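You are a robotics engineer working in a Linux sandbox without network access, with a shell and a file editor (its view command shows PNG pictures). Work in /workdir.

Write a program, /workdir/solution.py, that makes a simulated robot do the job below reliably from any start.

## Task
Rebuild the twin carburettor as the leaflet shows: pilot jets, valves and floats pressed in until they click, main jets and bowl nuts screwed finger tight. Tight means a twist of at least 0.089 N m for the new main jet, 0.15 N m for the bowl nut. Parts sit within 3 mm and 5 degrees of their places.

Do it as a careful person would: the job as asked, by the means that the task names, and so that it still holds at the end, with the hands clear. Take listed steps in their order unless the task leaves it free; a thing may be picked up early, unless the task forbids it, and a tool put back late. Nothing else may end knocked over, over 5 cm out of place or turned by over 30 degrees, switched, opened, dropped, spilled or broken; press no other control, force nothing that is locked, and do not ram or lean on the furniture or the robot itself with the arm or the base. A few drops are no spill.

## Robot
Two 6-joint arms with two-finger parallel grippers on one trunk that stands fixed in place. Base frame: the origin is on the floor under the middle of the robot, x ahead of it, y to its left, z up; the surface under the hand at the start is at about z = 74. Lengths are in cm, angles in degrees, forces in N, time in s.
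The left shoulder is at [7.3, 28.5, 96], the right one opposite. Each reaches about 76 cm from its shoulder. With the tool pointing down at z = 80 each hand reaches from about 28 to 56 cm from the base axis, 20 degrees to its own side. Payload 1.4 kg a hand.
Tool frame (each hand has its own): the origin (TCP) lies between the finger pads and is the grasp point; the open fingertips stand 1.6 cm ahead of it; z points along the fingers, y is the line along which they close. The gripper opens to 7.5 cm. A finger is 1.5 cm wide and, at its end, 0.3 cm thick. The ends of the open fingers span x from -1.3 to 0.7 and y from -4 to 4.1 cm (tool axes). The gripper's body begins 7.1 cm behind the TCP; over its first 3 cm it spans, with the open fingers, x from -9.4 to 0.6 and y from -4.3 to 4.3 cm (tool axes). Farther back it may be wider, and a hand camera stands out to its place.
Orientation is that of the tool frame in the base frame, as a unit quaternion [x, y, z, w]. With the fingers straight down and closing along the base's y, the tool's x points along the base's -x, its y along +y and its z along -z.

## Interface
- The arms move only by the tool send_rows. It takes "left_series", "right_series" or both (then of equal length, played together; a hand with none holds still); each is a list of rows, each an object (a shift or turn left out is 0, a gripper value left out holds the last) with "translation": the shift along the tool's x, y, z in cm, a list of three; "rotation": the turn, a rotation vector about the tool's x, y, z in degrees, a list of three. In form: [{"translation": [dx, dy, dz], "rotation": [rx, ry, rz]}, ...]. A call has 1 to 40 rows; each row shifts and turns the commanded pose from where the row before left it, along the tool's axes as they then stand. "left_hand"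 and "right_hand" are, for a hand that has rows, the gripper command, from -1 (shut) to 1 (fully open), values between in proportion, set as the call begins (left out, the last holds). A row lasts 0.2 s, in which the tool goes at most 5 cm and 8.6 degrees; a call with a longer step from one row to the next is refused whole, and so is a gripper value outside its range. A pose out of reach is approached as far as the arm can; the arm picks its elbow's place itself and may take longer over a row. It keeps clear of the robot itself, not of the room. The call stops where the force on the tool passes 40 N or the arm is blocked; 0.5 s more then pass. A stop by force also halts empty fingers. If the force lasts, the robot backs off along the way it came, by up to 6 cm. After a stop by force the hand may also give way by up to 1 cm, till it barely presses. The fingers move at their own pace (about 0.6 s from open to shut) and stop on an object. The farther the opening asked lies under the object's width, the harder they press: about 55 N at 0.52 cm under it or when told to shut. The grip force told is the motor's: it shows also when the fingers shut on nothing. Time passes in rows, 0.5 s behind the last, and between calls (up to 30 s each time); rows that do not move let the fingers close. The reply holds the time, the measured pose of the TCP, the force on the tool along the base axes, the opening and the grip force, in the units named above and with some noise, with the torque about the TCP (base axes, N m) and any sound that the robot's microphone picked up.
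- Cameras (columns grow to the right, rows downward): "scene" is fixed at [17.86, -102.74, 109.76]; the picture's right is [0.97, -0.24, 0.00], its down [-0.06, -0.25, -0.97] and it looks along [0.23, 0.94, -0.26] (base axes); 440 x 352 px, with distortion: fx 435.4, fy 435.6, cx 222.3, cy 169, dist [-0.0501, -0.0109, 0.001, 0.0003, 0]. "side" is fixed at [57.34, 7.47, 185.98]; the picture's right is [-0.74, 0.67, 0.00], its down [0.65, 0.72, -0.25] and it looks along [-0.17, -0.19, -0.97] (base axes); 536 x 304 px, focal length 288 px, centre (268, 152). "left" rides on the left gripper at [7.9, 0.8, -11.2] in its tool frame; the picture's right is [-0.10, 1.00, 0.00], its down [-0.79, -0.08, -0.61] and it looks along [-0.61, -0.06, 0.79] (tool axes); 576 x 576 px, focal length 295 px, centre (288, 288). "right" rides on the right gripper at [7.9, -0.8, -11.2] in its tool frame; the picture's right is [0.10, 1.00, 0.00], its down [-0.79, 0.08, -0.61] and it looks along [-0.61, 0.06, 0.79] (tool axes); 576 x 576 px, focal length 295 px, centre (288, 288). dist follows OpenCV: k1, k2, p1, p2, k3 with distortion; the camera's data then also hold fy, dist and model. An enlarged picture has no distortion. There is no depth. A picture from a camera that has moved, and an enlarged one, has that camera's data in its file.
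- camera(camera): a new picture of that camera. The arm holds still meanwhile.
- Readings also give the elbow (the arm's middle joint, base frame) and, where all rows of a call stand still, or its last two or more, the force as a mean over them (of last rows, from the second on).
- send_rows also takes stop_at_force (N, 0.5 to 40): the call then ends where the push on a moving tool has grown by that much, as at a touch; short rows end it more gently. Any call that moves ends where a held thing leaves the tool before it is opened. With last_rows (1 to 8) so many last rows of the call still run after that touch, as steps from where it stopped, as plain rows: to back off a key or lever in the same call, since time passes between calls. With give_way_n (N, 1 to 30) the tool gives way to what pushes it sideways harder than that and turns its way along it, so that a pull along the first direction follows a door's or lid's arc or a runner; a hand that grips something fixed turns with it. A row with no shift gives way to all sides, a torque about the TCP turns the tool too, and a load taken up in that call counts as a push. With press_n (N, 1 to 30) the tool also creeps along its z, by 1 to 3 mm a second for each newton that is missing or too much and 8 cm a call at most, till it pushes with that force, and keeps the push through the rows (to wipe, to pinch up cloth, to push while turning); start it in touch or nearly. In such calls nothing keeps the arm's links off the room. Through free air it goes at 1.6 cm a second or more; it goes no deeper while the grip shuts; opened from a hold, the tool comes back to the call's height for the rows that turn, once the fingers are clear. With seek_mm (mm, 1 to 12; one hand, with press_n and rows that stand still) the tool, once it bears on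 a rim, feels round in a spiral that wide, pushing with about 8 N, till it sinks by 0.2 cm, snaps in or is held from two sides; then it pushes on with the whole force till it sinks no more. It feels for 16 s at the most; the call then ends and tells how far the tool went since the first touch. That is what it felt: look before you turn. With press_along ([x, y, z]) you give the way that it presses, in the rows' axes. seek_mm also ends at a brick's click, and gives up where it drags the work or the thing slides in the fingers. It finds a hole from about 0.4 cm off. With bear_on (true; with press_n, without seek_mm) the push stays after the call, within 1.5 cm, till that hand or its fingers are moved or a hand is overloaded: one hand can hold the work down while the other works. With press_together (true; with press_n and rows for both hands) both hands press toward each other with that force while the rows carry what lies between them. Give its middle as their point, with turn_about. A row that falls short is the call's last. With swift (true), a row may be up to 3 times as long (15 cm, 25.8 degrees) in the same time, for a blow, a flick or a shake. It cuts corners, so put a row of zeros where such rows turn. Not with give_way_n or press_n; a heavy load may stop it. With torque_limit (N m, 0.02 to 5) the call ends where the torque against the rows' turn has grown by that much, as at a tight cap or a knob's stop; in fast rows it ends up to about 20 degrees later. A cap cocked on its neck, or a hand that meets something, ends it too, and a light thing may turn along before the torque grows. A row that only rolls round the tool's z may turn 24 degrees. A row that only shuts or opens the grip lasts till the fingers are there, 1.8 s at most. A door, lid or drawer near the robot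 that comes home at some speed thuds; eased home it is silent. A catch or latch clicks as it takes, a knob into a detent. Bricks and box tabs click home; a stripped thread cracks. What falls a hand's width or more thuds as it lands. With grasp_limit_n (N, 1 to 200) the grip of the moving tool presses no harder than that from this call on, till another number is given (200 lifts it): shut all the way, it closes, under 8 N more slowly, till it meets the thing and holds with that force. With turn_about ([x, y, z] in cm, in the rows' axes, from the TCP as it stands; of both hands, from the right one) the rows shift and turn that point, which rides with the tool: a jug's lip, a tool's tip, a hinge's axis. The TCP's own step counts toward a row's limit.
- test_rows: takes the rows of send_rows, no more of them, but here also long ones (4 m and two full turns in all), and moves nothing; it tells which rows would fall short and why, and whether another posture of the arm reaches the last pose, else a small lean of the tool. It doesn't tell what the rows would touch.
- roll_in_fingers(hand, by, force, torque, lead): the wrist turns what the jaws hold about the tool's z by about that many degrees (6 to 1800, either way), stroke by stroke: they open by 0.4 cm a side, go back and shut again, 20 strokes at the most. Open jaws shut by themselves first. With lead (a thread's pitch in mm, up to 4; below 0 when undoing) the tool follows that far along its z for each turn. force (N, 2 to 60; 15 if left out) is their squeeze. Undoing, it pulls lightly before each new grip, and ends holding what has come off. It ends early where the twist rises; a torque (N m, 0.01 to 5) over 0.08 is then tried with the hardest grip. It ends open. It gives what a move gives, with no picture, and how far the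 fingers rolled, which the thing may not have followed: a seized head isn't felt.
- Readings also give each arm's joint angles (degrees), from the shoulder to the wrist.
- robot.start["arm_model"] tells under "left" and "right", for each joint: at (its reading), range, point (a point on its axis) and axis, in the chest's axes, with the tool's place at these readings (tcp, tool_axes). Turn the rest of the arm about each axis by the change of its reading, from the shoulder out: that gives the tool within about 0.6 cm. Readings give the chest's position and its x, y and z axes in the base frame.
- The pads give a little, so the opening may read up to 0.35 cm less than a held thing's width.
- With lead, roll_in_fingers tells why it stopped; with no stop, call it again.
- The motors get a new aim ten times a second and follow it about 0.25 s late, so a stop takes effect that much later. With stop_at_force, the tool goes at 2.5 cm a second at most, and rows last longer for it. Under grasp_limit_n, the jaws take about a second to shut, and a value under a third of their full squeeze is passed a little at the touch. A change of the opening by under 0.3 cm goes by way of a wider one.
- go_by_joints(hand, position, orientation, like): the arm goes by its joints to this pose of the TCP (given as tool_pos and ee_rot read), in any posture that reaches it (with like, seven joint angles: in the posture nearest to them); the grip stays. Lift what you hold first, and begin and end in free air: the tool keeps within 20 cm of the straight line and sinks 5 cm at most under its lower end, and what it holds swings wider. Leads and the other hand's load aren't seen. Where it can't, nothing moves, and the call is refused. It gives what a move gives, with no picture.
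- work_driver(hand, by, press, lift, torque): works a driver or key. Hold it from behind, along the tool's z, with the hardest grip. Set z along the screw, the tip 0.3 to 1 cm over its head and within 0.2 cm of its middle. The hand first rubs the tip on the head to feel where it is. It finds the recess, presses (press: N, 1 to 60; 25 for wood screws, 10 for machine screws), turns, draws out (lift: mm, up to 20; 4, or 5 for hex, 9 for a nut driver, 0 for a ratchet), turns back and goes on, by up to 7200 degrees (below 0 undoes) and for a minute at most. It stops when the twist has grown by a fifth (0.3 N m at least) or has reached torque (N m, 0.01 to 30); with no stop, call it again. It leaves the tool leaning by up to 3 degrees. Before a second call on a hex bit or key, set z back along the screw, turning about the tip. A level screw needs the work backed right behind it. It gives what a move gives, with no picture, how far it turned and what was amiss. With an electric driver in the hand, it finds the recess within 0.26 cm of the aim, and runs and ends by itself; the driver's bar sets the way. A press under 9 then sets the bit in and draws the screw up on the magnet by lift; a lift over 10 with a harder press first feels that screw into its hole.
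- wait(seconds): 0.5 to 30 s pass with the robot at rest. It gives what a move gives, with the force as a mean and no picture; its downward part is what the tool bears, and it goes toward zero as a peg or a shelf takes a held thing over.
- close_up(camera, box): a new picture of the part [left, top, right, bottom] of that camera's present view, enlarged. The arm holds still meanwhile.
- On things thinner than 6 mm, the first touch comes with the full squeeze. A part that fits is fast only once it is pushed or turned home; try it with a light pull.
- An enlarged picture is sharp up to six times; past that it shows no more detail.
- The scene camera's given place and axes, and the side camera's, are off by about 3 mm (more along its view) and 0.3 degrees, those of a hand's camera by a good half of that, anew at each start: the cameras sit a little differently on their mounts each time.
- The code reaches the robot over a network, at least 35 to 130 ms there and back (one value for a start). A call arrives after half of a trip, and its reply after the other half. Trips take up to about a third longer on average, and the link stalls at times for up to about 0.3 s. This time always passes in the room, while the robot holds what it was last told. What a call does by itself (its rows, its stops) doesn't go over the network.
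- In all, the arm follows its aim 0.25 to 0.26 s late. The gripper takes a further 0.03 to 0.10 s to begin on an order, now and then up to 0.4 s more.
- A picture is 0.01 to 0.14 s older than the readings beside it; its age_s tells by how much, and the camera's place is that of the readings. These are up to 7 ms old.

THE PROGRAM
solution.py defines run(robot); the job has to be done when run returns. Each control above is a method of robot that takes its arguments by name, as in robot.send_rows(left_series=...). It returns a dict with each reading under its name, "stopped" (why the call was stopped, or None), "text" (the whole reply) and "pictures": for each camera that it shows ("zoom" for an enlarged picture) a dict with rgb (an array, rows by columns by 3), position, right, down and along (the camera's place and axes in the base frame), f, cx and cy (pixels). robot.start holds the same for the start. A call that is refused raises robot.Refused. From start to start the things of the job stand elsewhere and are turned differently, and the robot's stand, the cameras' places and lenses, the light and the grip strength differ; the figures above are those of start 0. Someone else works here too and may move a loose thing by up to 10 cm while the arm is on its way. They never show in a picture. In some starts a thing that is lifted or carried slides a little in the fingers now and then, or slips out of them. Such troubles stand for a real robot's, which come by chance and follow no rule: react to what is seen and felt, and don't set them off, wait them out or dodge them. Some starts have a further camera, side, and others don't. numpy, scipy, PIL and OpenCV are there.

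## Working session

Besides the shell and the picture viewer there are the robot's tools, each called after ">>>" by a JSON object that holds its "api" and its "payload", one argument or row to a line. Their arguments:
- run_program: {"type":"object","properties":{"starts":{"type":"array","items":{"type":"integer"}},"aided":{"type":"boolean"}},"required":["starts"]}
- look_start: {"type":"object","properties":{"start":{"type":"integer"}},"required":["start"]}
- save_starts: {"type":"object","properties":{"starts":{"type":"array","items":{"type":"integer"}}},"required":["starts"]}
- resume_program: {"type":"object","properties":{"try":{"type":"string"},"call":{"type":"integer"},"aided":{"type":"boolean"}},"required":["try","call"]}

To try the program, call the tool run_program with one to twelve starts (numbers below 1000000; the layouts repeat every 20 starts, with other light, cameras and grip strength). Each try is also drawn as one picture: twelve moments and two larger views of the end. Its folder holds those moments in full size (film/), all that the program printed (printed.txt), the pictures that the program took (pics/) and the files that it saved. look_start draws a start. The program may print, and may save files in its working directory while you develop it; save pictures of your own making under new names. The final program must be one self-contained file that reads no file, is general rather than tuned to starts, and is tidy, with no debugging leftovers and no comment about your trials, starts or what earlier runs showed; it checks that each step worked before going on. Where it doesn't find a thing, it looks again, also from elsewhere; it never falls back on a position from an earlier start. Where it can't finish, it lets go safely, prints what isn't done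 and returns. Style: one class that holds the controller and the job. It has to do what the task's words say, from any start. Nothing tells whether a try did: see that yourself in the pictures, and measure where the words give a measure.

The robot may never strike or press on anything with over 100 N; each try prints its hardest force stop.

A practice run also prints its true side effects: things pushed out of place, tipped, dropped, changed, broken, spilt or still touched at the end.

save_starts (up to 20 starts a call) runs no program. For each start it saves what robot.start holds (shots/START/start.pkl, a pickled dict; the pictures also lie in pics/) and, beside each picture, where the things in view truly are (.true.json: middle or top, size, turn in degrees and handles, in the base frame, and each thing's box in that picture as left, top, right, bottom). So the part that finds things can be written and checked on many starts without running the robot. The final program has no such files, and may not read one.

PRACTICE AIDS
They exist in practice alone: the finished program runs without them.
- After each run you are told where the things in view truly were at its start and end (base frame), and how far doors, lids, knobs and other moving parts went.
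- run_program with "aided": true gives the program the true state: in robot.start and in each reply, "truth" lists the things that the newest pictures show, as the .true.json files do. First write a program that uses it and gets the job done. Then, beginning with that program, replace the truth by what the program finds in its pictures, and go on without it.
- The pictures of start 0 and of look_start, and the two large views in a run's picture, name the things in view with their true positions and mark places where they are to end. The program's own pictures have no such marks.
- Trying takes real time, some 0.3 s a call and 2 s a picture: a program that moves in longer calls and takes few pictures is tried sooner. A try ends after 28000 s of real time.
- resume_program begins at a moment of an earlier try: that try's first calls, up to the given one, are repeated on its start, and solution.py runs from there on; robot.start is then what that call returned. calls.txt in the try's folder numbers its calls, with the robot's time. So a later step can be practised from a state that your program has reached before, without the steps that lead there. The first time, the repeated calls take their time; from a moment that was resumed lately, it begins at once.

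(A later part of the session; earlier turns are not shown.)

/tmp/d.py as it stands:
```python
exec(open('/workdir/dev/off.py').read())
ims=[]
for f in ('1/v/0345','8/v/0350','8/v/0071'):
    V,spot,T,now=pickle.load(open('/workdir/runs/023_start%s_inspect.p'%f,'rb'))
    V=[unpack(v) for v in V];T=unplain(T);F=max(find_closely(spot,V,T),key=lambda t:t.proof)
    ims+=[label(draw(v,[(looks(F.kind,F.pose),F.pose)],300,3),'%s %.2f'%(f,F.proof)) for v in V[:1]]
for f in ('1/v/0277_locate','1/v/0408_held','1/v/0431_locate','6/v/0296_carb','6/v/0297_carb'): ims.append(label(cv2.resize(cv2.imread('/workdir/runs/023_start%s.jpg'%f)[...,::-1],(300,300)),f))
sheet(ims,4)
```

View /workdir/pics/m.jpg

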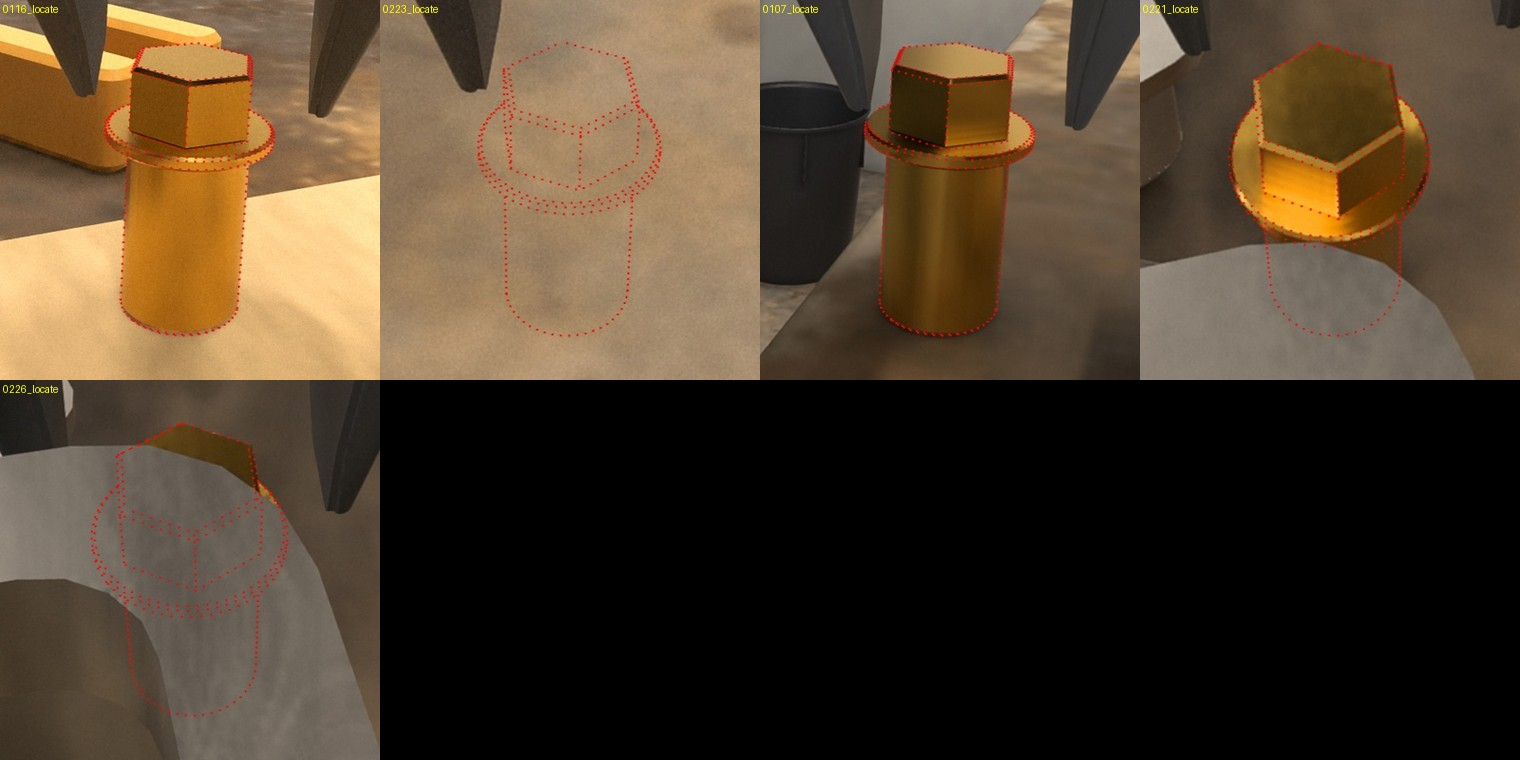

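```bash
cd /workdir && cat src/g_planning.py
```

```text
from f_finding import *


# ---------------------------------------------------------------- planning

PAD = np.array([0.2, 0.0, 1.28])
TIP = np.array([[-0.38, 0.0, 1.6], [0.63, 0.0, 1.6]])
EYE = np.array([7.9, 0.0, -11.2])


def room(scene, arm, tool, opening, stroke=0):
    """The least distance between the scene, bench included, and the hand, whose fingers close by stroke."""
    least, wrist = math.inf, joint_frames(arm.hand, backward(arm.hand, tool))[3] @ shift(*LINKS[4][0])
    hand = hand_shape(round(opening, 1), round(stroke, 2))
    for shape, cloud, pose in ((hand, hand.cloud, tool), (WRIST.shape, WRIST.cloud, wrist)):
        points = apply(pose, cloud)
        lowest = points[:, 2].min()
        least = min(least, lowest - BENCH, clearance(scene, np.eye(4), points),
                    clearance(shape, pose, scene.cloud[scene.cloud[:, 2] > lowest - 1.5], 1.5))
    return least


def within_reach(hand, tool):
    """The joint angles for this pose, held a little inside their ranges."""
    return np.clip(backward(hand, tool), JOINT_RANGE[:, 0] + 0.1, JOINT_RANGE[:, 1] - 0.1)


def marks_of(arm):
    """The points (tool axes) by which the hand is aimed: the pins of the part that it holds, or else the pads."""
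    return apply(arm.held.grip, arm.held.kind.pins) if arm.held else PAD[None]


def eased(arm, tool):
    """The pose, leant outward about the hand's marks as far as it takes to keep the elbow off its full stretch."""
    pivot = shift(*apply(tool, marks_of(arm).mean(0))) @ turn("z", heading(tool[:3, 3] - ARM_BASE[arm.hand]))
    poses = (pivot @ turn("y", -degrees) @ inverse(pivot) @ tool for degrees in np.arange(0, 8, 0.2))
    return next((pose for pose in poses if read_joints(arm.hand, arm.trim, pose)[2] > math.radians(-56)), tool)


def strain(arm, tool, lift):
    """How awkward it is for the arm to stand at this pose and lift (cm) over it; infinite out of reach."""
    if length(tool[:3, 3] - ARM_BASE[arm.hand]) > 72:
        return math.inf
    margin = math.inf
    for pose in (raised(tool, lift), tool):
        joints = read_joints(arm.hand, arm.trim, pose)
        margin = min(margin, joint_margin(joints), (math.degrees(joints[2]) + 72) / 2.5)
        if margin < 2:
            return math.inf
    return 8 / min(margin, 16) + 2 * max(0.0, abs(joints[4]) - 0.7) + 2 * max(0.0, abs(joints[0]) - 1.0)


def hold_pose(hold, yaw, pitch):
    """The tool in the part's axes."""
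    return turn("z", yaw) @ shift(*hold[0]) @ pointing(hold[1], pitch) @ shift(*-PAD)


@functools.lru_cache(maxsize=None)
def grips_for(name):
    """The ways in which the fingers can hold a part without touching the rest of it."""
    kind = next(kind for kind in (*LEAFLET_ORDER, TRAY) if kind.name == name)
    holds = [(hold, 0) for hold in kind.holds] + [(((0, 0, z), 0, width), 2.5) for z, width in kind.makeshifts]
    grips = [Record(tool=hold_pose(hold, 0, pitch), width=hold[2], cost=cost) for hold, cost in holds
             for pitch in range(-180, 180, 5) if pitch % 10 == 0 or 30 < abs(pitch) < 150 or kind is VALVE]
    return [grip for grip in grips if clearance(hand_shape(round(grip.width + 0.1, 1)), grip.tool, kind.shape.points) > 0]


def make_station(arms, things, kind, pose, grips, **traits):
    """A place where a part is taken or left, with the ways in which each hand may reach it with each grip.

    traits: how high the hand comes and leaves over it (lift), how much wider (spare) and narrower (pinch) than
    the part the fingers may be there, the least room that they may have, the cost of not seeing the place from over it (blind), and the
    lean of the tool that counts as awkward.
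    """
    ways, yaws = {}, range(0, 360, 180 if lies(kind, pose) else kind.period or (5 if len(grips) == 1 else 10))
    floor = apply(pose, kind.cloud)[:, 2].min() if lies(kind, pose) else floor_at(things, pose[:3, 3])
    for (number, grip), yaw in itertools.product(enumerate(grips), yaws):
        tool = pose @ turn("z", yaw) @ grip.tool
        lean = math.degrees(math.atan2(-tool[2, 0], -tool[2, 2]))
        for arm in arms if -58 < lean < 73 else ():
            tool = raised(tool, max(0.0, floor + 0.12 - apply(tool, TIP)[:, 2].min()))
            ways.setdefault((arm.hand, number), []).append(
                Record(arm=arm, tool=tool, width=grip.width, cost=grip.cost + ((lean - 8) / traits["lean"]) ** 2, strain=None, room=None))
    return Record(kind=kind, pose=pose, ways=ways, scene=surroundings(things, pose[:3, 3], 28, 0.3), **traits)


def present_grip(held):
    return held and [Record(tool=inverse(held.grip), width=held.width, cost=0)]


def rest_station(arms, things, kind, pose, held=None):
    return make_station(arms, things, kind, pose, present_grip(held) or grips_for(kind.name),
                        lift=2.5 if kind.lying else 3.2, spare=0.3 if kind.lying else 0.6, pinch=0.25, least=-0.15, blind=30, lean=22)


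def seat_station(arms, things, kind, pose, held=None):
    grips = present_grip(held) or [grip for grip in grips_for(kind.name) if grip.cost == 0]
    return make_station(arms, things, kind, pose, grips, spare=0.2, pinch=0.05, least=-3 * kind.graze - 0.07 if held else -kind.graze, blind=1.5, lean=20 - kind.push / 3,
                        lift=max(kind.entry + 1.2, (3 if kind.lying else 4.1) - kind.seat[2, 3]))


def room_at(station, way, tool):
    return room(station.scene, way.arm, tool, way.width + station.spare, station.spare + station.pinch)


def best_way(station, key):
    """The cheapest of a station's ways for one hand and grip; strain and room are counted in as they are needed."""
    while True:
        way = min(station.ways.get(key, ()), key=lambda way: way.cost, default=Record(cost=math.inf))
        if way.cost == math.inf or way.room is not None:
            return way
        if way.strain is None:
            plumb = abs(way.tool[:2, 2] @ unit(way.tool[:2, 3] - ARM_BASE[key[0]][:2])) < 0.1
            way.strain = strain(way.arm, way.tool, station.lift) + 0.6 * plumb
            way.cost += way.strain + 5 * sum(alike(tool, way.tool, 4, 12) for tool in way.arm.mishaps)
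            way.cost += 1.0 if way.arm.held and not alike(way.arm.tool, way.tool, math.inf, 11) else 0
            continue
        above = raised(way.tool, station.lift)
        way.room = room_at(station, way, way.tool)
        if way.room > station.least:
            way.room = min(way.room, room_at(station, way, above))
        blind = sum(share * hidden(station.scene, np.eye(4), apply(tool, EYE), apply(way.tool, [PAD]))[0]
                    for tool, share in ((above, 1), (way.tool, 0.1)))
        way.cost += 0.8 / (way.room - station.least + 0.05) + station.blind * blind if way.room > station.least else math.inf


def cheapest_way(station):
    return min((best_way(station, key) for key in station.ways), key=lambda way: way.cost)


def free_opening(station, way):
    """The widest opening at which the fingers keep about as clear of other things as of the part."""
    least = min(0.0, way.room) - 0.02
    spares = (spare for spare in (1.4, 1.1, 0.8, 0.55) if room(station.scene, way.arm, way.tool, way.width + 1.6 * spare) > least)
    return min(7.5, way.width + next(spares, station.spare))


def best_carry(start, end, limit):
    """The cheapest grip, if under the limit, with which one hand takes a part at one station to the other."""
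    def bound(key):
        return sum(min(way.cost for way in station.ways[key]) for station in (start, end))

    best = None
    for key in sorted(sorted(start.ways.keys() & end.ways.keys()), key=bound):
        if bound(key) < limit:
            take = best_way(start, key)
            if take.cost < limit and take.cost + (leave := best_way(end, key)).cost < limit:
                limit = take.cost + leave.cost
                best = Record(cost=limit, hand=key[0], start=start, end=end, take=take, leave=leave)
    return best


def free_poses(kind, things, lying):
    """Poses on, beside or between the boards in which the part can be set down clear of all else."""
    def clear(cloud):
        return clearance(scene, np.eye(4), np.maximum(cloud, cloud.min(0) + 0.7 * UP)) > 0.6

    scene = surroundings(things, BENCH * UP, 120)
    boards = [thing.pose for thing in things if thing.kind is TRAY]
    spots = [apply(board, (side * x, y, 0)) for board in boards for side in SIDES
             for x, y in ((4.4, -9.6), (13.5, -9), (13.5, -2), (2, -4.5), (5, -0.5), (5, 6))]
    spots += [share * apply(boards[0], (0, y, 0)) + (1 - share) * apply(boards[-1], (0, y, 0))
              for share in (0.4, 0.5, 0.6) for y in (-9, -3) if len(boards) > 1]
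    turns = [turn("z", yaw) for yaw in range(0, kind.period or 1, 30 if kind.period < 360 else 45)]
    turns += [turn("z", yaw) @ on_its_side(kind) for yaw in range(0, 360, 45) if lying and kind.lying]
    poses = [board @ shift(5, 5.8, 1.8) for board in boards if kind is GASKET]
    for spot in spots:
        floor = floor_at(things, spot)
        poses += [shift(*spot[:2], floor) @ one for one in turns if floor < BENCH + 1 or kind.lying and not lies(kind, one)]
    return [pose for pose in poses if clear(apply(pose, kind.cloud))]


def best_chain(arms, things, part, seat, relays):
    """The cheapest carries that bring a part to its seat; at a relay between two it is set down and taken anew."""
    kind, toll = part.kind, 7
    start, end = rest_station(arms, things, kind, part.pose), seat_station(arms, things, kind, seat)
    best, chains, stops = Record(cost=150, carries=[]), [Record(cost=0, carries=[], end=start)], None
    for done in range(relays + 1):
        for chain in chains:
            if carry := best_carry(chain.end, end, best.cost - chain.cost):
                best = Record(cost=chain.cost + carry.cost, carries=chain.carries + [carry])
        if best.cost < (done + 2) * toll or done == relays:
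            break
        stops = stops or [rest_station(arms, things, kind, pose) for pose in free_poses(kind, things, part.pose[2, 2] < 0.7)]
        starts, chains = sorted(chains, key=lambda chain: chain.cost)[:40], []
        for stop in stops:
            limit, cheapest = best.cost - 3, []
            for chain in starts:
                if carry := best_carry(chain.end, stop, limit - chain.cost - toll):
                    limit = chain.cost + toll + carry.cost
                    cheapest = [Record(cost=limit, carries=chain.carries + [carry], end=stop)]
            chains += cheapest
    return best


def best_refuge(arm, things):
    """The station and the way by which a hand most easily gets rid of what it holds."""
    part, options = arm.held, []
    for pose in free_poses(part.kind, things, True):
        station = rest_station([arm], things, part.kind, pose, part)
        options.append((station, best_way(station, (arm.hand, 0))))
    if all(way.cost == math.inf for _, way in options):
        raise RuntimeError(f"there is no place for the {part.kind.name}")
    return min(options, key=lambda option: option[1].cost)


def best_slide(things, part):
    """The board nearest to a part, and the move of 2 cm that takes it farthest from the part and bumps nothing."""
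    def worth(move):
        pose = shift(*move) @ board.pose
        return clearance(TRAY.shape, pose, [middle_of(part) + 1.5 * UP], 6) + 5 * clearance(TRAY.shape, pose, beside, 0.2)

    board = min((thing for thing in things if thing.kind is TRAY), key=lambda one: length((one.pose - part.pose)[:3, 3]),
                default=None)
    if board is None:
        raise RuntimeError(f"the {part.kind.name} cannot be brought to its seat")
    beside = np.vstack([apply(thing.pose, thing.kind.cloud) for thing in things
                        if floor_at([board], middle_of(thing)) == BENCH])
    return board, max(circle(2, 0, 8) @ board.pose[:3, :3].T * [1, 1, 0], key=worth)


def best_vantage(arms, things, point, turned):
    """A hand and a pose from which its camera sees the point from near by, turned about that much to one side."""
    scene, options = surroundings(things, point, 30), []
    for arm, yaw, pitch, back in itertools.product(arms, range(-75, 76, 15), (0, 15, 30, 45), (9, 14, 20)):
        tool = shift(*point) @ pointing(heading(point - ARM_BASE[arm.hand]) + yaw, pitch) @ shift(-2, 0, -back)
        options.append((strain(arm, tool, 0) + abs(yaw - turned) / 20 + abs(pitch - 15) / 15 + back / 4, arm, tool))
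    for cost, arm, tool in sorted(options, key=lambda option: option[0]):
        if cost < math.inf and room(scene, arm, tool, 7.5, 6) > 1.4 and not hidden(scene, np.eye(4), apply(tool, EYE), point + circle(0.45, 0, 6)).any():
            return Record(hand=arm.hand, tool=tool)
    return None


def route(arm, goal, things, opening):
    """Tool poses that lead to the goal, as low as the things on the way allow."""
    start = arm.tool
    scene = surroundings(things, (start[:3, 3] + goal[:3, 3]) / 2, length(start[:3, 3] - goal[:3, 3]) / 2 + 25)
    best = -math.inf, None
    for height in (0, 84, 89, 93, 97, 101, 105):
        knots = [within_reach(arm.hand, raised(end, height - end[2, 3])) for end in (start, goal) if end[2, 3] < height]
        knots = [backward(arm.hand, start), *knots, backward(arm.hand, goal)]
        poses = [forward(arm.hand, joints) for a, b in zip(knots, knots[1:])
                 for joints in np.linspace(a, b, 2 + int(np.max(np.degrees(abs(b - a)) / [4, 5, 5, 7, 7, 8])))[1:]]
        worst = 0.0
        for pose in poses[:-1]:
            gap = room(scene, arm, pose, opening)
            if arm.held:
                load = apply(pose @ arm.held.grip, arm.held.kind.cloud[::3])
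                gap = min(gap, clearance(scene, np.eye(4), load), load[:, 2].min() - BENCH)
            worst = min(worst, gap - min(1.4, *(0.3 * length(pose[:3, 3] - end[:3, 3]) for end in (start, goal))))
            if worst <= best[0]:
                break
        else:
            best = worst, poses
        if worst == 0:
            break
    return best[1]


def spin_range(arm, tool, about, way, scene, opening):
    """How far (degrees) the tool can be spun that way round."""
    least = min(0.0, room(scene, arm, tool, opening) - 0.1)
    for degrees in range(5, 200, 5):
        pose = spun(tool, about, way * degrees)
        if strain(arm, pose, 0.5) > 2.2 or degrees % 15 == 0 and room(scene, arm, pose, opening) < least:
            return degrees - 5
    return degrees


def best_strokes(arms, things, kind, pose):
    """The hand and the pose from which it can give a screwed part its longest strokes."""
    scene, best = surroundings(things, pose[:3, 3], 25), Record(worth=-math.inf, hand=None)
    for arm, pitch in itertools.product(arms, range(0, 55, 5)):
        outward = heading(pose[:3, 3] - ARM_BASE[arm.hand]) - heading(pose[:3, 0])
        tool = pose @ hold_pose(kind.holds[0], outward, pitch)
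        if strain(arm, tool, 2) < 2.2 and room(scene, arm, tool, kind.holds[0][2] + 1.4) > -0.05:
            back, forth = (spin_range(arm, tool, pose, way, scene, kind.holds[0][2] + 1.4) for way in (1, -1))
            worth = min(back + forth, (back + forth) // 60 * 60 + 15, 195) - 1.5 * pitch
            if back + forth >= 60 and worth > best.worth:
                best = Record(worth=worth, hand=arm.hand, tool=spun(tool, pose, back - (back + outward) % 60),
                              span=back + forth, pitch=pitch)
    return best
```

```bash
cd /workdir && cat dev/off.py dev/sv.py; ls runs/033_start9/pics | sed -n 1,200p | tr '\n' ' '; rm -f pics/m.jpg; python dev/sv.py 033 9:221,226
```

```text
import os,sys,glob
for k in('OMP','OPENBLAS'): os.environ[k+'_NUM_THREADS']='1'
import re
_s=''
for _f in sorted(glob.glob('/workdir/src/*.py')): _s+=re.sub(r'^from [a-z]_\w+ import \*\n','',open(_f).read(),flags=re.M)+'\n'
_s+=open('/workdir/dev/debug.py').read();open('/tmp/all_%d.py'%os.getpid(),'w').write(_s);exec(compile(_s,'/tmp/all_%d.py'%os.getpid(),'exec'))
def unpack(d):
    v=Record(**d);v.rgb=np.ascontiguousarray(cv2.imdecode(v.jpg,1)[...,::-1]);v.cache={};v.screens=[(hand_shape(round(v.opening,1)),v.tool,.05)];return v
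def survey(s):
    d=pickle.load(open(sorted(glob.glob(f'/workdir/runs/*_start{s}/survey.p'))[-1],'rb'));d['views']=[unpack(v) for v in d['views']];return Record(**d)
def draw(v,items,size=576,crop=False):
    P=[outline(s,p,v,[*v.screens,*[(a,b,-.03) for a,b in items if b is not p]],most=700).pixels for s,p in items];A=np.vstack(P+[np.zeros((0,2))])
    lo,w=np.zeros(2),v.rgb.shape[1]
    if crop and len(A)>3: w=max(np.ptp(A,axis=0))*1.25*crop;lo=(A.min(0)+A.max(0))/2-w/2
    k=size/w;im=cv2.warpAffine(v.rgb,np.array([[k,0,-k*lo[0]],[0,k,-k*lo[1]]]),(size,size),flags=cv2.INTER_CUBIC)
    for pts,c in zip(P,[(255,0,0),(0,255,0),(0,128,255),(255,0,255),(0,255,255)]*9):
        for p in (pts-lo)*k: cv2.circle(im,(int(round(p[0]*8)),int(round(p[1]*8))),5,c,-1,cv2.LINE_AA,3)
    return np.ascontiguousarray(im[::-1,::-1])
def label(im,t): cv2.putText(im,str(t),(3,14),0,.45,(0,0,0),3);cv2.putText(im,str(t),(3,14),0,.45,(255,255,0),1);return im
def sheet(ims,cols,out='/workdir/pics/m.jpg'):
    ims=list(ims);ims+=[ims[0]*0]*(-len(ims)%cols)
    cv2.imwrite(out,np.vstack([np.hstack(ims[i:i+cols]) for i in range(0,len(ims),cols)])[...,::-1],[cv2.IMWRITE_JPEG_QUALITY,90])
# sv.py RUN START:n,n : saved views with all things drawn
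exec(open('/workdir/dev/off.py').read())
ims=[]
for a in sys.argv[2:]:
    s,ns=a.split(':')
    for n in ns.split(','):
        f=glob.glob('/workdir/runs/%s_start%s/v/%04d_*.p'%(sys.argv[1],s,int(n)))[0];d=pickle.load(open(f,'rb'))
        vs,T=(d[0],d[2]) if 'inspect' in f else ([d[0]],d[3])
        for v in map(unpack,vs):
            ims.append(label(draw(v,[(t.kind.shape,t.pose) for t in unplain(T) if t.kind is not STAND],380),s+' '+os.path.basename(f)))
sheet(ims,min(4,len(ims)))
000_left.json 000_left.png 000_right.json 000_right.png 000_scene.json 000_scene.png 000_side.json 000_side.png 007_zoom.json 007_zoom.png 008_zoom.json 008_zoom.png 011_zoom.json 011_zoom.png 012_zoom.json 012_zoom.png 014_zoom.json 014_zoom.png 015_zoom.json 015_zoom.png 018_zoom.json 018_zoom.png 019_zoom.json 019_zoom.png 021_zoom.json 021_zoom.png 022_zoom.json 022_zoom.png 025_zoom.json 025_zoom.png 026_zoom.json 026_zoom.png 028_zoom.json 028_zoom.png 029_zoom.json 029_zoom.png 032_zoom.json 032_zoom.png 033_zoom.json 033_zoom.png 037_zoom.json 037_zoom.png 038_zoom.json 038_zoom.png 041_zoom.json 041_zoom.png 042_zoom.json 042_zoom.png 044_zoom.json 044_zoom.png 045_zoom.json 045_zoom.png 048_zoom.json 048_zoom.png 049_zoom.json 049_zoom.png 051_zoom.json 051_zoom.png 052_zoom.json 052_zoom.png 055_zoom.json 055_zoom.png 056_zoom.json 056_zoom.png 058_zoom.json 058_zoom.png 059_zoom.json 059_zoom.png 062_zoom.json 062_zoom.png 063_zoom.json 063_zoom.png 068_zoom.json 068_zoom.png 071_zoom.json 071_zoom.png 086_zoom.json 086_zoom.png 090_zoom.json 090_zoom.png 103_zoom.json 103_zoom.png 109_zoom.json 109_zoom.png 122_zoom.json 122_zoom.png 125_zoom.json 125_zoom.png 143_zoom.json 143_zoom.png 144_zoom.json 144_zoom.png 147_zoom.json 147_zoom.png 148_zoom.json 148_zoom.png 150_zoom.json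 150_zoom.png 151_zoom.json 151_zoom.png 153_zoom.json 153_zoom.png 154_zoom.json 154_zoom.png 157_zoom.json 157_zoom.png 158_zoom.json 158_zoom.png 160_zoom.json 160_zoom.png 161_zoom.json 161_zoom.png 163_zoom.json 163_zoom.png 164_zoom.json 164_zoom.png 167_zoom.json 167_zoom.png 168_zoom.json 168_zoom.png 171_zoom.json 171_zoom.png 172_zoom.json 172_zoom.png 175_zoom.json 175_zoom.png 176_zoom.json 176_zoom.png 178_zoom.json 178_zoom.png 179_zoom.json 179_zoom.png 182_zoom.json 182_zoom.png 183_zoom.json 183_zoom.png 185_zoom.json 185_zoom.png 186_zoom.json 186_zoom.png 188_zoom.json 188_zoom.png 189_zoom.json 189_zoom.png 191_zoom.json 191_zoom.png 192_zoom.json 192_zoom.png 195_zoom.json 195_zoom.png 196_zoom.json 196_zoom.png 200_zoom.json 200_zoom.png 201_zoom.json 201_zoom.png 209_zoom.json 209_zoom.png 219_zoom.json 219_zoom.png 225_zoom.json 225_zoom.png 236_zoom.json 236_zoom.png 239_zoom.json 239_zoom.png 251_zoom.json 251_zoom.png 256_zoom.json 256_zoom.png 264_zoom.json 264_zoom.png 265_zoom.json 265_zoom.png 267_zoom.json 267_zoom.png 268_zoom.json 268_zoom.png 270_zoom.json 270_zoom.png 271_zoom.json 271_zoom.png 273_zoom.json 273_zoom.png 274_zoom.json 274_zoom.png 277_zoom.json 277_zoom.png 278_zoom.json 278_zoom.png 280_zoom.json 280_zoom.png 281_zoom.json 281_zoom.png 283_zoom.json 283_zoom.png 284_zoom.json 284_zoom.png 286_zoom.json 286_zoom.png 
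```

View /workdir/pics/m.jpg

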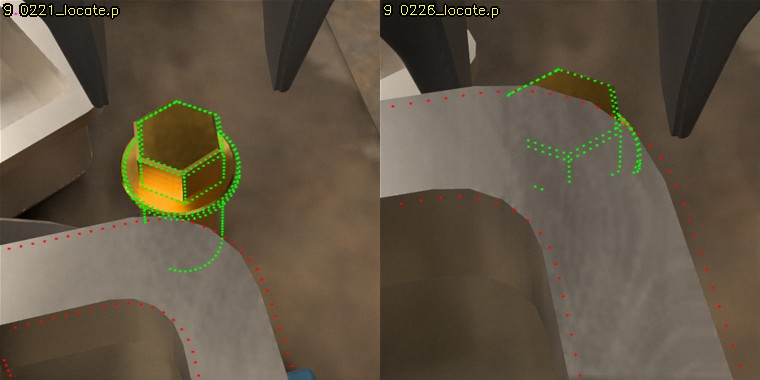

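```bash
cd /workdir && cat src/b_shapes.py src/c_vision.py
```

```text
from a_geometry import *


# ---------------------------------------------------------------- shapes

def circle(radius, z, count=32):
    angles = np.arange(count) * 2 * np.pi / count
    return np.column_stack([radius * np.cos(angles), radius * np.sin(angles), np.full(count, z)])


def hexagon(flats, z):
    return circle(flats / math.sqrt(3), z, 6)


def rounded(half_x, half_y, radius, z):
    corners = np.array([[1, 1, 0], [-1, 1, 0], [-1, -1, 0], [1, -1, 0]]) * [half_x - radius, half_y - radius, 0]
    if radius == 0:
        return corners + [0, 0, z]
    arc = circle(radius, z, 24)
    return np.vstack([corner + arc[np.arange(6 * i, 6 * i + 7) % 24] for i, corner in enumerate(corners)])


def loft(rings, at=np.eye(4), seen=True, solid=True):
    """A skin over a stack of level rings, outside upward and then down any bore."""
    return Record(rings=np.array(rings, float), at=at, seen=seen, solid=solid)


def lathe(profile, at=np.eye(4), **kind):
    return loft([circle(radius, z) for radius, z in profile], at, **kind)


def block(xs, ys, zs, at=np.eye(4), radius=0, **kind):
    rings = [rounded((xs[1] - xs[0]) / 2, (ys[1] - ys[0]) / 2, radius, z) for z in zs]
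    return loft(rings, at @ shift(sum(xs) / 2, sum(ys) / 2), **kind)


def loft_edges(piece):
    """Each edge's two ends and the normals of the two faces that meet in it."""
    rings, after = piece.rings, np.roll(piece.rings, -1, axis=1)
    faces = unit(np.cross(after[1:] - rings[:-1], rings[1:] - after[:-1]))
    cap = np.broadcast_to(UP, faces[:1].shape)
    bore = rings[-1, 0, 2] < rings[-2, 0, 2]
    inward = unit(np.cross(UP, after[-1:] - rings[-1:]))
    capped = np.concatenate([-cap, faces, inward if bore else cap])
    around = np.stack([rings, after, capped[:-1], capped[1:]], axis=2)
    upward = np.stack([rings[:-1], rings[1:], np.roll(faces, 1, axis=1), faces], axis=2)
    edges = np.concatenate([around, upward]).reshape(-1, 4, 3) @ piece.at[:3, :3].T
    edges[:, :2] += piece.at[:3, 3]
    return edges


def loft_solids(piece):
    """Convex solids, each as 26 planes (normal, -distance), that fill the loft's rising stretches."""
    sides, solids = circle(1, 0, 24), []
    for low, high in zip(piece.rings[:-1], piece.rings[1:]):
        rise = high[0, 2] - low[0, 2]
        if rise > 0.1:
            near, far = (low @ sides.T).max(0), (high @ sides.T).max(0)
            lean = (far - near) / rise
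            walls = np.column_stack([sides[:, :2], -lean, lean * low[0, 2] - near]) / np.hypot(1, lean)[:, None]
            planes = np.vstack([walls, [0, 0, -1, low[0, 2]], [0, 0, 1, -high[0, 2]]])
            solids.append((planes @ inverse(piece.at), apply(piece.at, np.vstack([low, high]))))
    return solids


def shape_from(edges, solids, spacing):
    """Edge samples for matching pictures, and convex solids for hiding and for clearance."""
    spans = length(edges[:, 1] - edges[:, 0])
    sharp = np.sum(edges[:, 2] * edges[:, 3], axis=1) < 0.9
    marks = np.arange(spacing / 2, spans.sum(), spacing)
    owner = np.searchsorted(np.cumsum(spans), marks)
    tangents = unit(edges[owner, 1] - edges[owner, 0])
    points = edges[owner, 1] - tangents * (np.cumsum(spans)[owner] - marks)[:, None]
    middles = np.array([(corners.min(0) + corners.max(0)) / 2 for _, corners in solids])
    return Record(points=points, tangents=tangents, faces=edges[owner, 2:], sharp=sharp[owner], spacing=spacing,
                  planes=np.array([planes for planes, _ in solids], np.float32), middles=middles,
                  radii=np.array([length(corners - m).max() for (_, corners), m in zip(solids, middles)]),
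                  hulls=[corners for _, corners in solids], corners=np.unique(np.round(edges[:, 0], 3), axis=0))


def make_shape(pieces, spacing):
    edges = np.concatenate([loft_edges(piece) for piece in pieces if piece.seen])
    return shape_from(edges, [solid for piece in pieces if piece.solid for solid in loft_solids(piece)], spacing)


def contour_of(shape, heights=()):
    """The shape without its creases, except for those at these heights."""
    kept = (abs(shape.points[:, 2:] - np.array(heights)) < 0.005).any(1) & (abs(shape.tangents[:, 2]) < 0.01)
    return Record(**{**vars(shape), "sharp": kept})


def thinned(points, cell):
    return points[np.unique(np.round(points / cell), axis=0, return_index=True)[1]]


def hidden(shape, pose, eye, points, margin=-0.03):
    """Which of the points the shape, grown by margin, hides from the eye."""
    back = inverse(pose)
    eye, points = apply(back, eye), apply(back, points)
    rays, to_middles = unit(points - eye), shape.middles - eye
    ray, solid = np.nonzero(np.sum(to_middles ** 2, axis=1) - (rays @ to_middles.T) ** 2
                            < (shape.radii + margin) ** 2)
    at_eye = (shape.planes @ np.r_[eye, 1].astype(np.float32) - np.float32(margin))[solid]
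    rate = (shape.planes[solid, :, :3] @ (points - eye).astype(np.float32)[ray, :, None])[..., 0] + np.float32(1e-9)
    crossing = -at_eye / rate
    enter, leave = np.where(rate < 0, crossing, 0).max(1), np.where(rate > 0, crossing, 1).min(1)
    return np.bincount(ray[enter < leave], minlength=len(points)) > 0


def clearance(shape, pose, points, limit=2.0):
    """The least distance from the points to the shape, at most limit; negative inside."""
    points = apply(inverse(pose), points)
    gaps = np.sum(points ** 2, axis=1)[:, None] + np.sum(shape.middles ** 2, axis=1) - 2 * points @ shape.middles.T
    point, solid = np.nonzero(gaps < (shape.radii + limit) ** 2)
    if len(point) == 0:
        return limit
    extended = np.column_stack([points, np.ones(len(points))]).astype(np.float32)
    return min(limit, float((shape.planes[solid] @ extended[point, :, None]).max(1).min()))
from b_shapes import *


# ---------------------------------------------------------------- matching shapes to pictures

def outline(shape, pose, view, screens=(), most=500):
    """The shape's edge samples that the view can see: points (own axes), pixels, image normals, length (cm)."""
    eye = view.pose[:3, 3]
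    facing = np.einsum("nfi,ni->nf", shape.faces, apply(inverse(pose), eye) - shape.points) > 0
    index = np.nonzero(np.where(shape.sharp, facing.any(1), facing[:, 0] != facing[:, 1]))[0]
    pixels = project(view, apply(pose, shape.points[index]))
    index = index[((pixels > 4) & (pixels < np.array(view.rgb.shape[1::-1]) - 5)).all(1)]
    stride = max(1, math.ceil(len(index) / most))
    index = index[::stride]
    for screen in [(shape, pose, -0.03), *screens]:
        index = index[~hidden(screen[0], screen[1], eye, apply(pose, shape.points[index]), screen[2])]
    points = shape.points[index]
    pixels = project(view, apply(pose, points))
    along = unit(project(view, apply(pose, points + 0.01 * shape.tangents[index])) - pixels)
    return Record(points=points, pixels=pixels, normals=along[:, ::-1] * [1, -1],
                  length=len(index) * stride * shape.spacing)


def smoothed(view, level):
    """The picture with evened-out contrast, halved in size level times."""
    if level not in view.cache:
        view.cache[level] = cv2.pyrDown(smoothed(view, level - 1)) if level else cv2.GaussianBlur(
            np.log(np.arange(256, dtype=np.float32) + 40)[view.rgb], (0, 0), 0.8)
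    return view.cache[level]


def edges_across(view, seen, reach):
    """Offsets (pixels) and strengths (0 to 1) of the picture's edges along each normal of an outline."""
    level = min(3, max(0, math.ceil(math.log2(reach / 8))))
    scale, count = 2 ** level, math.ceil(reach / 2 ** level) + 2
    steps = np.arange(-count, count + 1)
    spots = (seen.pixels / scale)[:, None] + steps[:, None] * seen.normals[:, None]
    along = (seen.normals[:, ::-1] * [1, -1])[:, None]
    lines = [cv2.remap(smoothed(view, level), (spots + k * along).astype(np.float32), None, cv2.INTER_LINEAR,
                       borderMode=cv2.BORDER_REPLICATE) for k in (-1.5, 0, 1.5)]
    profile = sum(lines) / 3
    slope, sideways = length(profile[:, 2:] - profile[:, :-2]) / 2, length(lines[2] - lines[0])[:, 2:-2] / 3
    before, middle, after = slope[:, :-2], slope[:, 1:-1], slope[:, 2:]
    peak = (middle > before) & (middle >= after) & (sideways < 0.6 * middle)
    fine = 0.5 * (after - before) / np.maximum(2 * middle - before - after, 1e-6)
    return (steps[2:-2] + np.where(peak, fine, 0)) * scale, peak * middle ** 2 / (middle ** 2 + 0.025 ** 2)


def fit(shape, pose, views, spread, reaches, screens=(), prior=None, slack=0.0):
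    """Moves the pose until the shape's edges lie on the pictures' edges.

    spread: how far (cm, degrees, own axes) it may be from prior. reaches: how far (cm) to look, round by round.
    slack: how far (cm) each view's own aim may be off. Gives the pose, the share of the outline that lies on
    edges, the outline's length and the pose's uncertainty.
    """
    prior = pose if prior is None else prior
    stiffness = 1 / np.square(np.r_[spread, np.full(2 * len(views), slack)] + 1e-4)
    aims = np.zeros(2 * len(views))
    result = Record(pose=pose, share=0.0, length=0.0, sigma=np.array(spread, float))
    for reach in reaches:
        terms = []
        for i, view in enumerate(views):
            seen = outline(shape, pose, view, [*screens, *view.screens])
            if len(seen.points) < 8:
                continue
            to_camera = inverse(view.pose) @ pose
            local = apply(to_camera, seen.points)
            zoom = view.f / np.median(local[:, 2])
            pull = np.column_stack([seen.normals, -np.sum(seen.normals * local[:, :2], axis=1) / local[:, 2]])
            pull = (pull * view.f / local[:, 2:]) @ to_camera[:3, :3]
            rates = np.zeros((len(pull), len(stiffness)))
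            rates[:, :3], rates[:, 3:6] = pull, np.radians(np.cross(seen.points, pull))
            rates[:, 6 + 2 * i:8 + 2 * i] = seen.normals * zoom
            seen.pixels += aims[2 * i:2 * i + 2] * zoom
            width = max(2.5, reach * zoom)
            terms.append((rates, *edges_across(view, seen, width), width, seen.length))
        if not terms:
            return result
        state, step = np.r_[offset(prior, pose), aims], np.zeros(len(stiffness))
        for narrow in (0.6, 0.5, 0.4, 0.3, 0.3):
            matrix, vector, on_edges = np.diag(stiffness), -stiffness * state, 0.0
            for rates, offsets, strengths, width, span in terms:
                sigma = max(1.0, narrow * width)
                weights = strengths * np.exp(-0.5 * ((offsets - (rates @ step)[:, None]) / sigma) ** 2)
                best = np.arange(len(weights)), weights.argmax(1)
                weighted = rates.T * weights[best] * min(1.0, 60 / len(rates)) / sigma ** 2
                matrix, vector = matrix + weighted @ rates, vector + weighted @ offsets[best]
                on_edges += span * weights[best].mean()
            step = np.linalg.solve(matrix, vector)
        pose, aims = nudged(pose, step[:6]), aims + step[6:]
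        total = sum(term[4] for term in terms)
        result = Record(pose=pose, share=on_edges / total, length=total / len(terms),
                        sigma=np.sqrt(np.diag(np.linalg.inv(matrix)))[:6])
    return result


def edge_directions(image):
    """Per pixel the edge's direction as a complex number of doubled angle, fading where there is none."""
    across, down = (cv2.Sobel(image, cv2.CV_32F, *order, scale=1 / 8) for order in ((1, 0), (0, 1)))
    xx, yy, xy = ((a * b) @ np.ones(3, np.float32) for a, b in ((across, across), (down, down), (across, down)))
    return (np.dstack([xx - yy, 2 * xy]) / (xx + yy + np.float32(0.04 ** 2))[..., None]).view(np.complex64)[..., 0]


def agreement(shape, pose, view, radius, cell, screens):
    """The outline, with how well its directions agree with the picture's when it is slid across it.

    It is slid by up to radius (cm) in steps of about cell (cm), which are scale pixels long.
    """
    seen = outline(shape, pose, view, [*screens, *view.screens], most=160)
    if len(seen.points) < 8:
        return None
    zoom = view.f / apply(inverse(view.pose), pose[:3, 3])[2]
    level = min(3, max(0, round(math.log2(cell * zoom))))
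    seen.scale = 2 ** level
    seen.steps = min(60, math.ceil(radius * zoom / seen.scale))
    if (level, "directions") not in view.cache:
        view.cache[level, "directions"] = np.pad(edge_directions(smoothed(view, level)), 61)
    windows = np.lib.stride_tricks.sliding_window_view(view.cache[level, "directions"], (2 * seen.steps + 1,) * 2)
    columns, rows = np.round(seen.pixels / seen.scale).astype(int).T + 61 - seen.steps
    wanted = ((seen.normals @ [1, -1j]) ** 2).astype(np.complex64)
    seen.scores = np.tensordot(wanted, windows[rows, columns], 1).real / len(rows)
    return seen


def slid(shape, pose, view, radius, screens):
    """The pose, moved by up to radius (cm) at about its height to where it suits the view best, after its score."""
    seen = agreement(shape, pose, view, radius, shape.spacing, screens)
    if seen is None:
        return 0.0, pose
    pixels = (np.array(cv2.minMaxLoc(seen.scores)[3]) - seen.steps) * seen.scale
    ray = apply(pose, seen.points.mean(0)) - view.pose[:3, 3]
    move = view.pose[:3, :2] @ pixels * (ray @ view.pose[:3, 2]) / view.f
    weighted = ray * [1, 1, 4 + 30 * move @ move]
    move -= ray * (move @ weighted) / (ray @ weighted)
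    return seen.scores.max() * math.sqrt(seen.length), shift(*move) @ pose


def match(shape, poses, view, radius, spread, screens, favour=1.05):
    """The best fit within radius (cm) of any of the poses; the first is the expected one and is favoured."""
    if view is None:
        return Record(pose=poses[0], share=0.0, length=0.0)
    first, *rest = (slid(shape, pose, view, radius, screens) for pose in poses)
    fits = [fit(shape, start, [view], spread, np.geomspace(reach, 0.5, 5) * shape.spacing, screens)
            for _, start in [first, *sorted(rest, key=lambda item: -item[0])[:2]] for reach in (2.5, 5)]
    return fits[np.argmax([found.share * math.sqrt(found.length) * (favour if i < 2 else 1)
                           for i, found in enumerate(fits)])]
```

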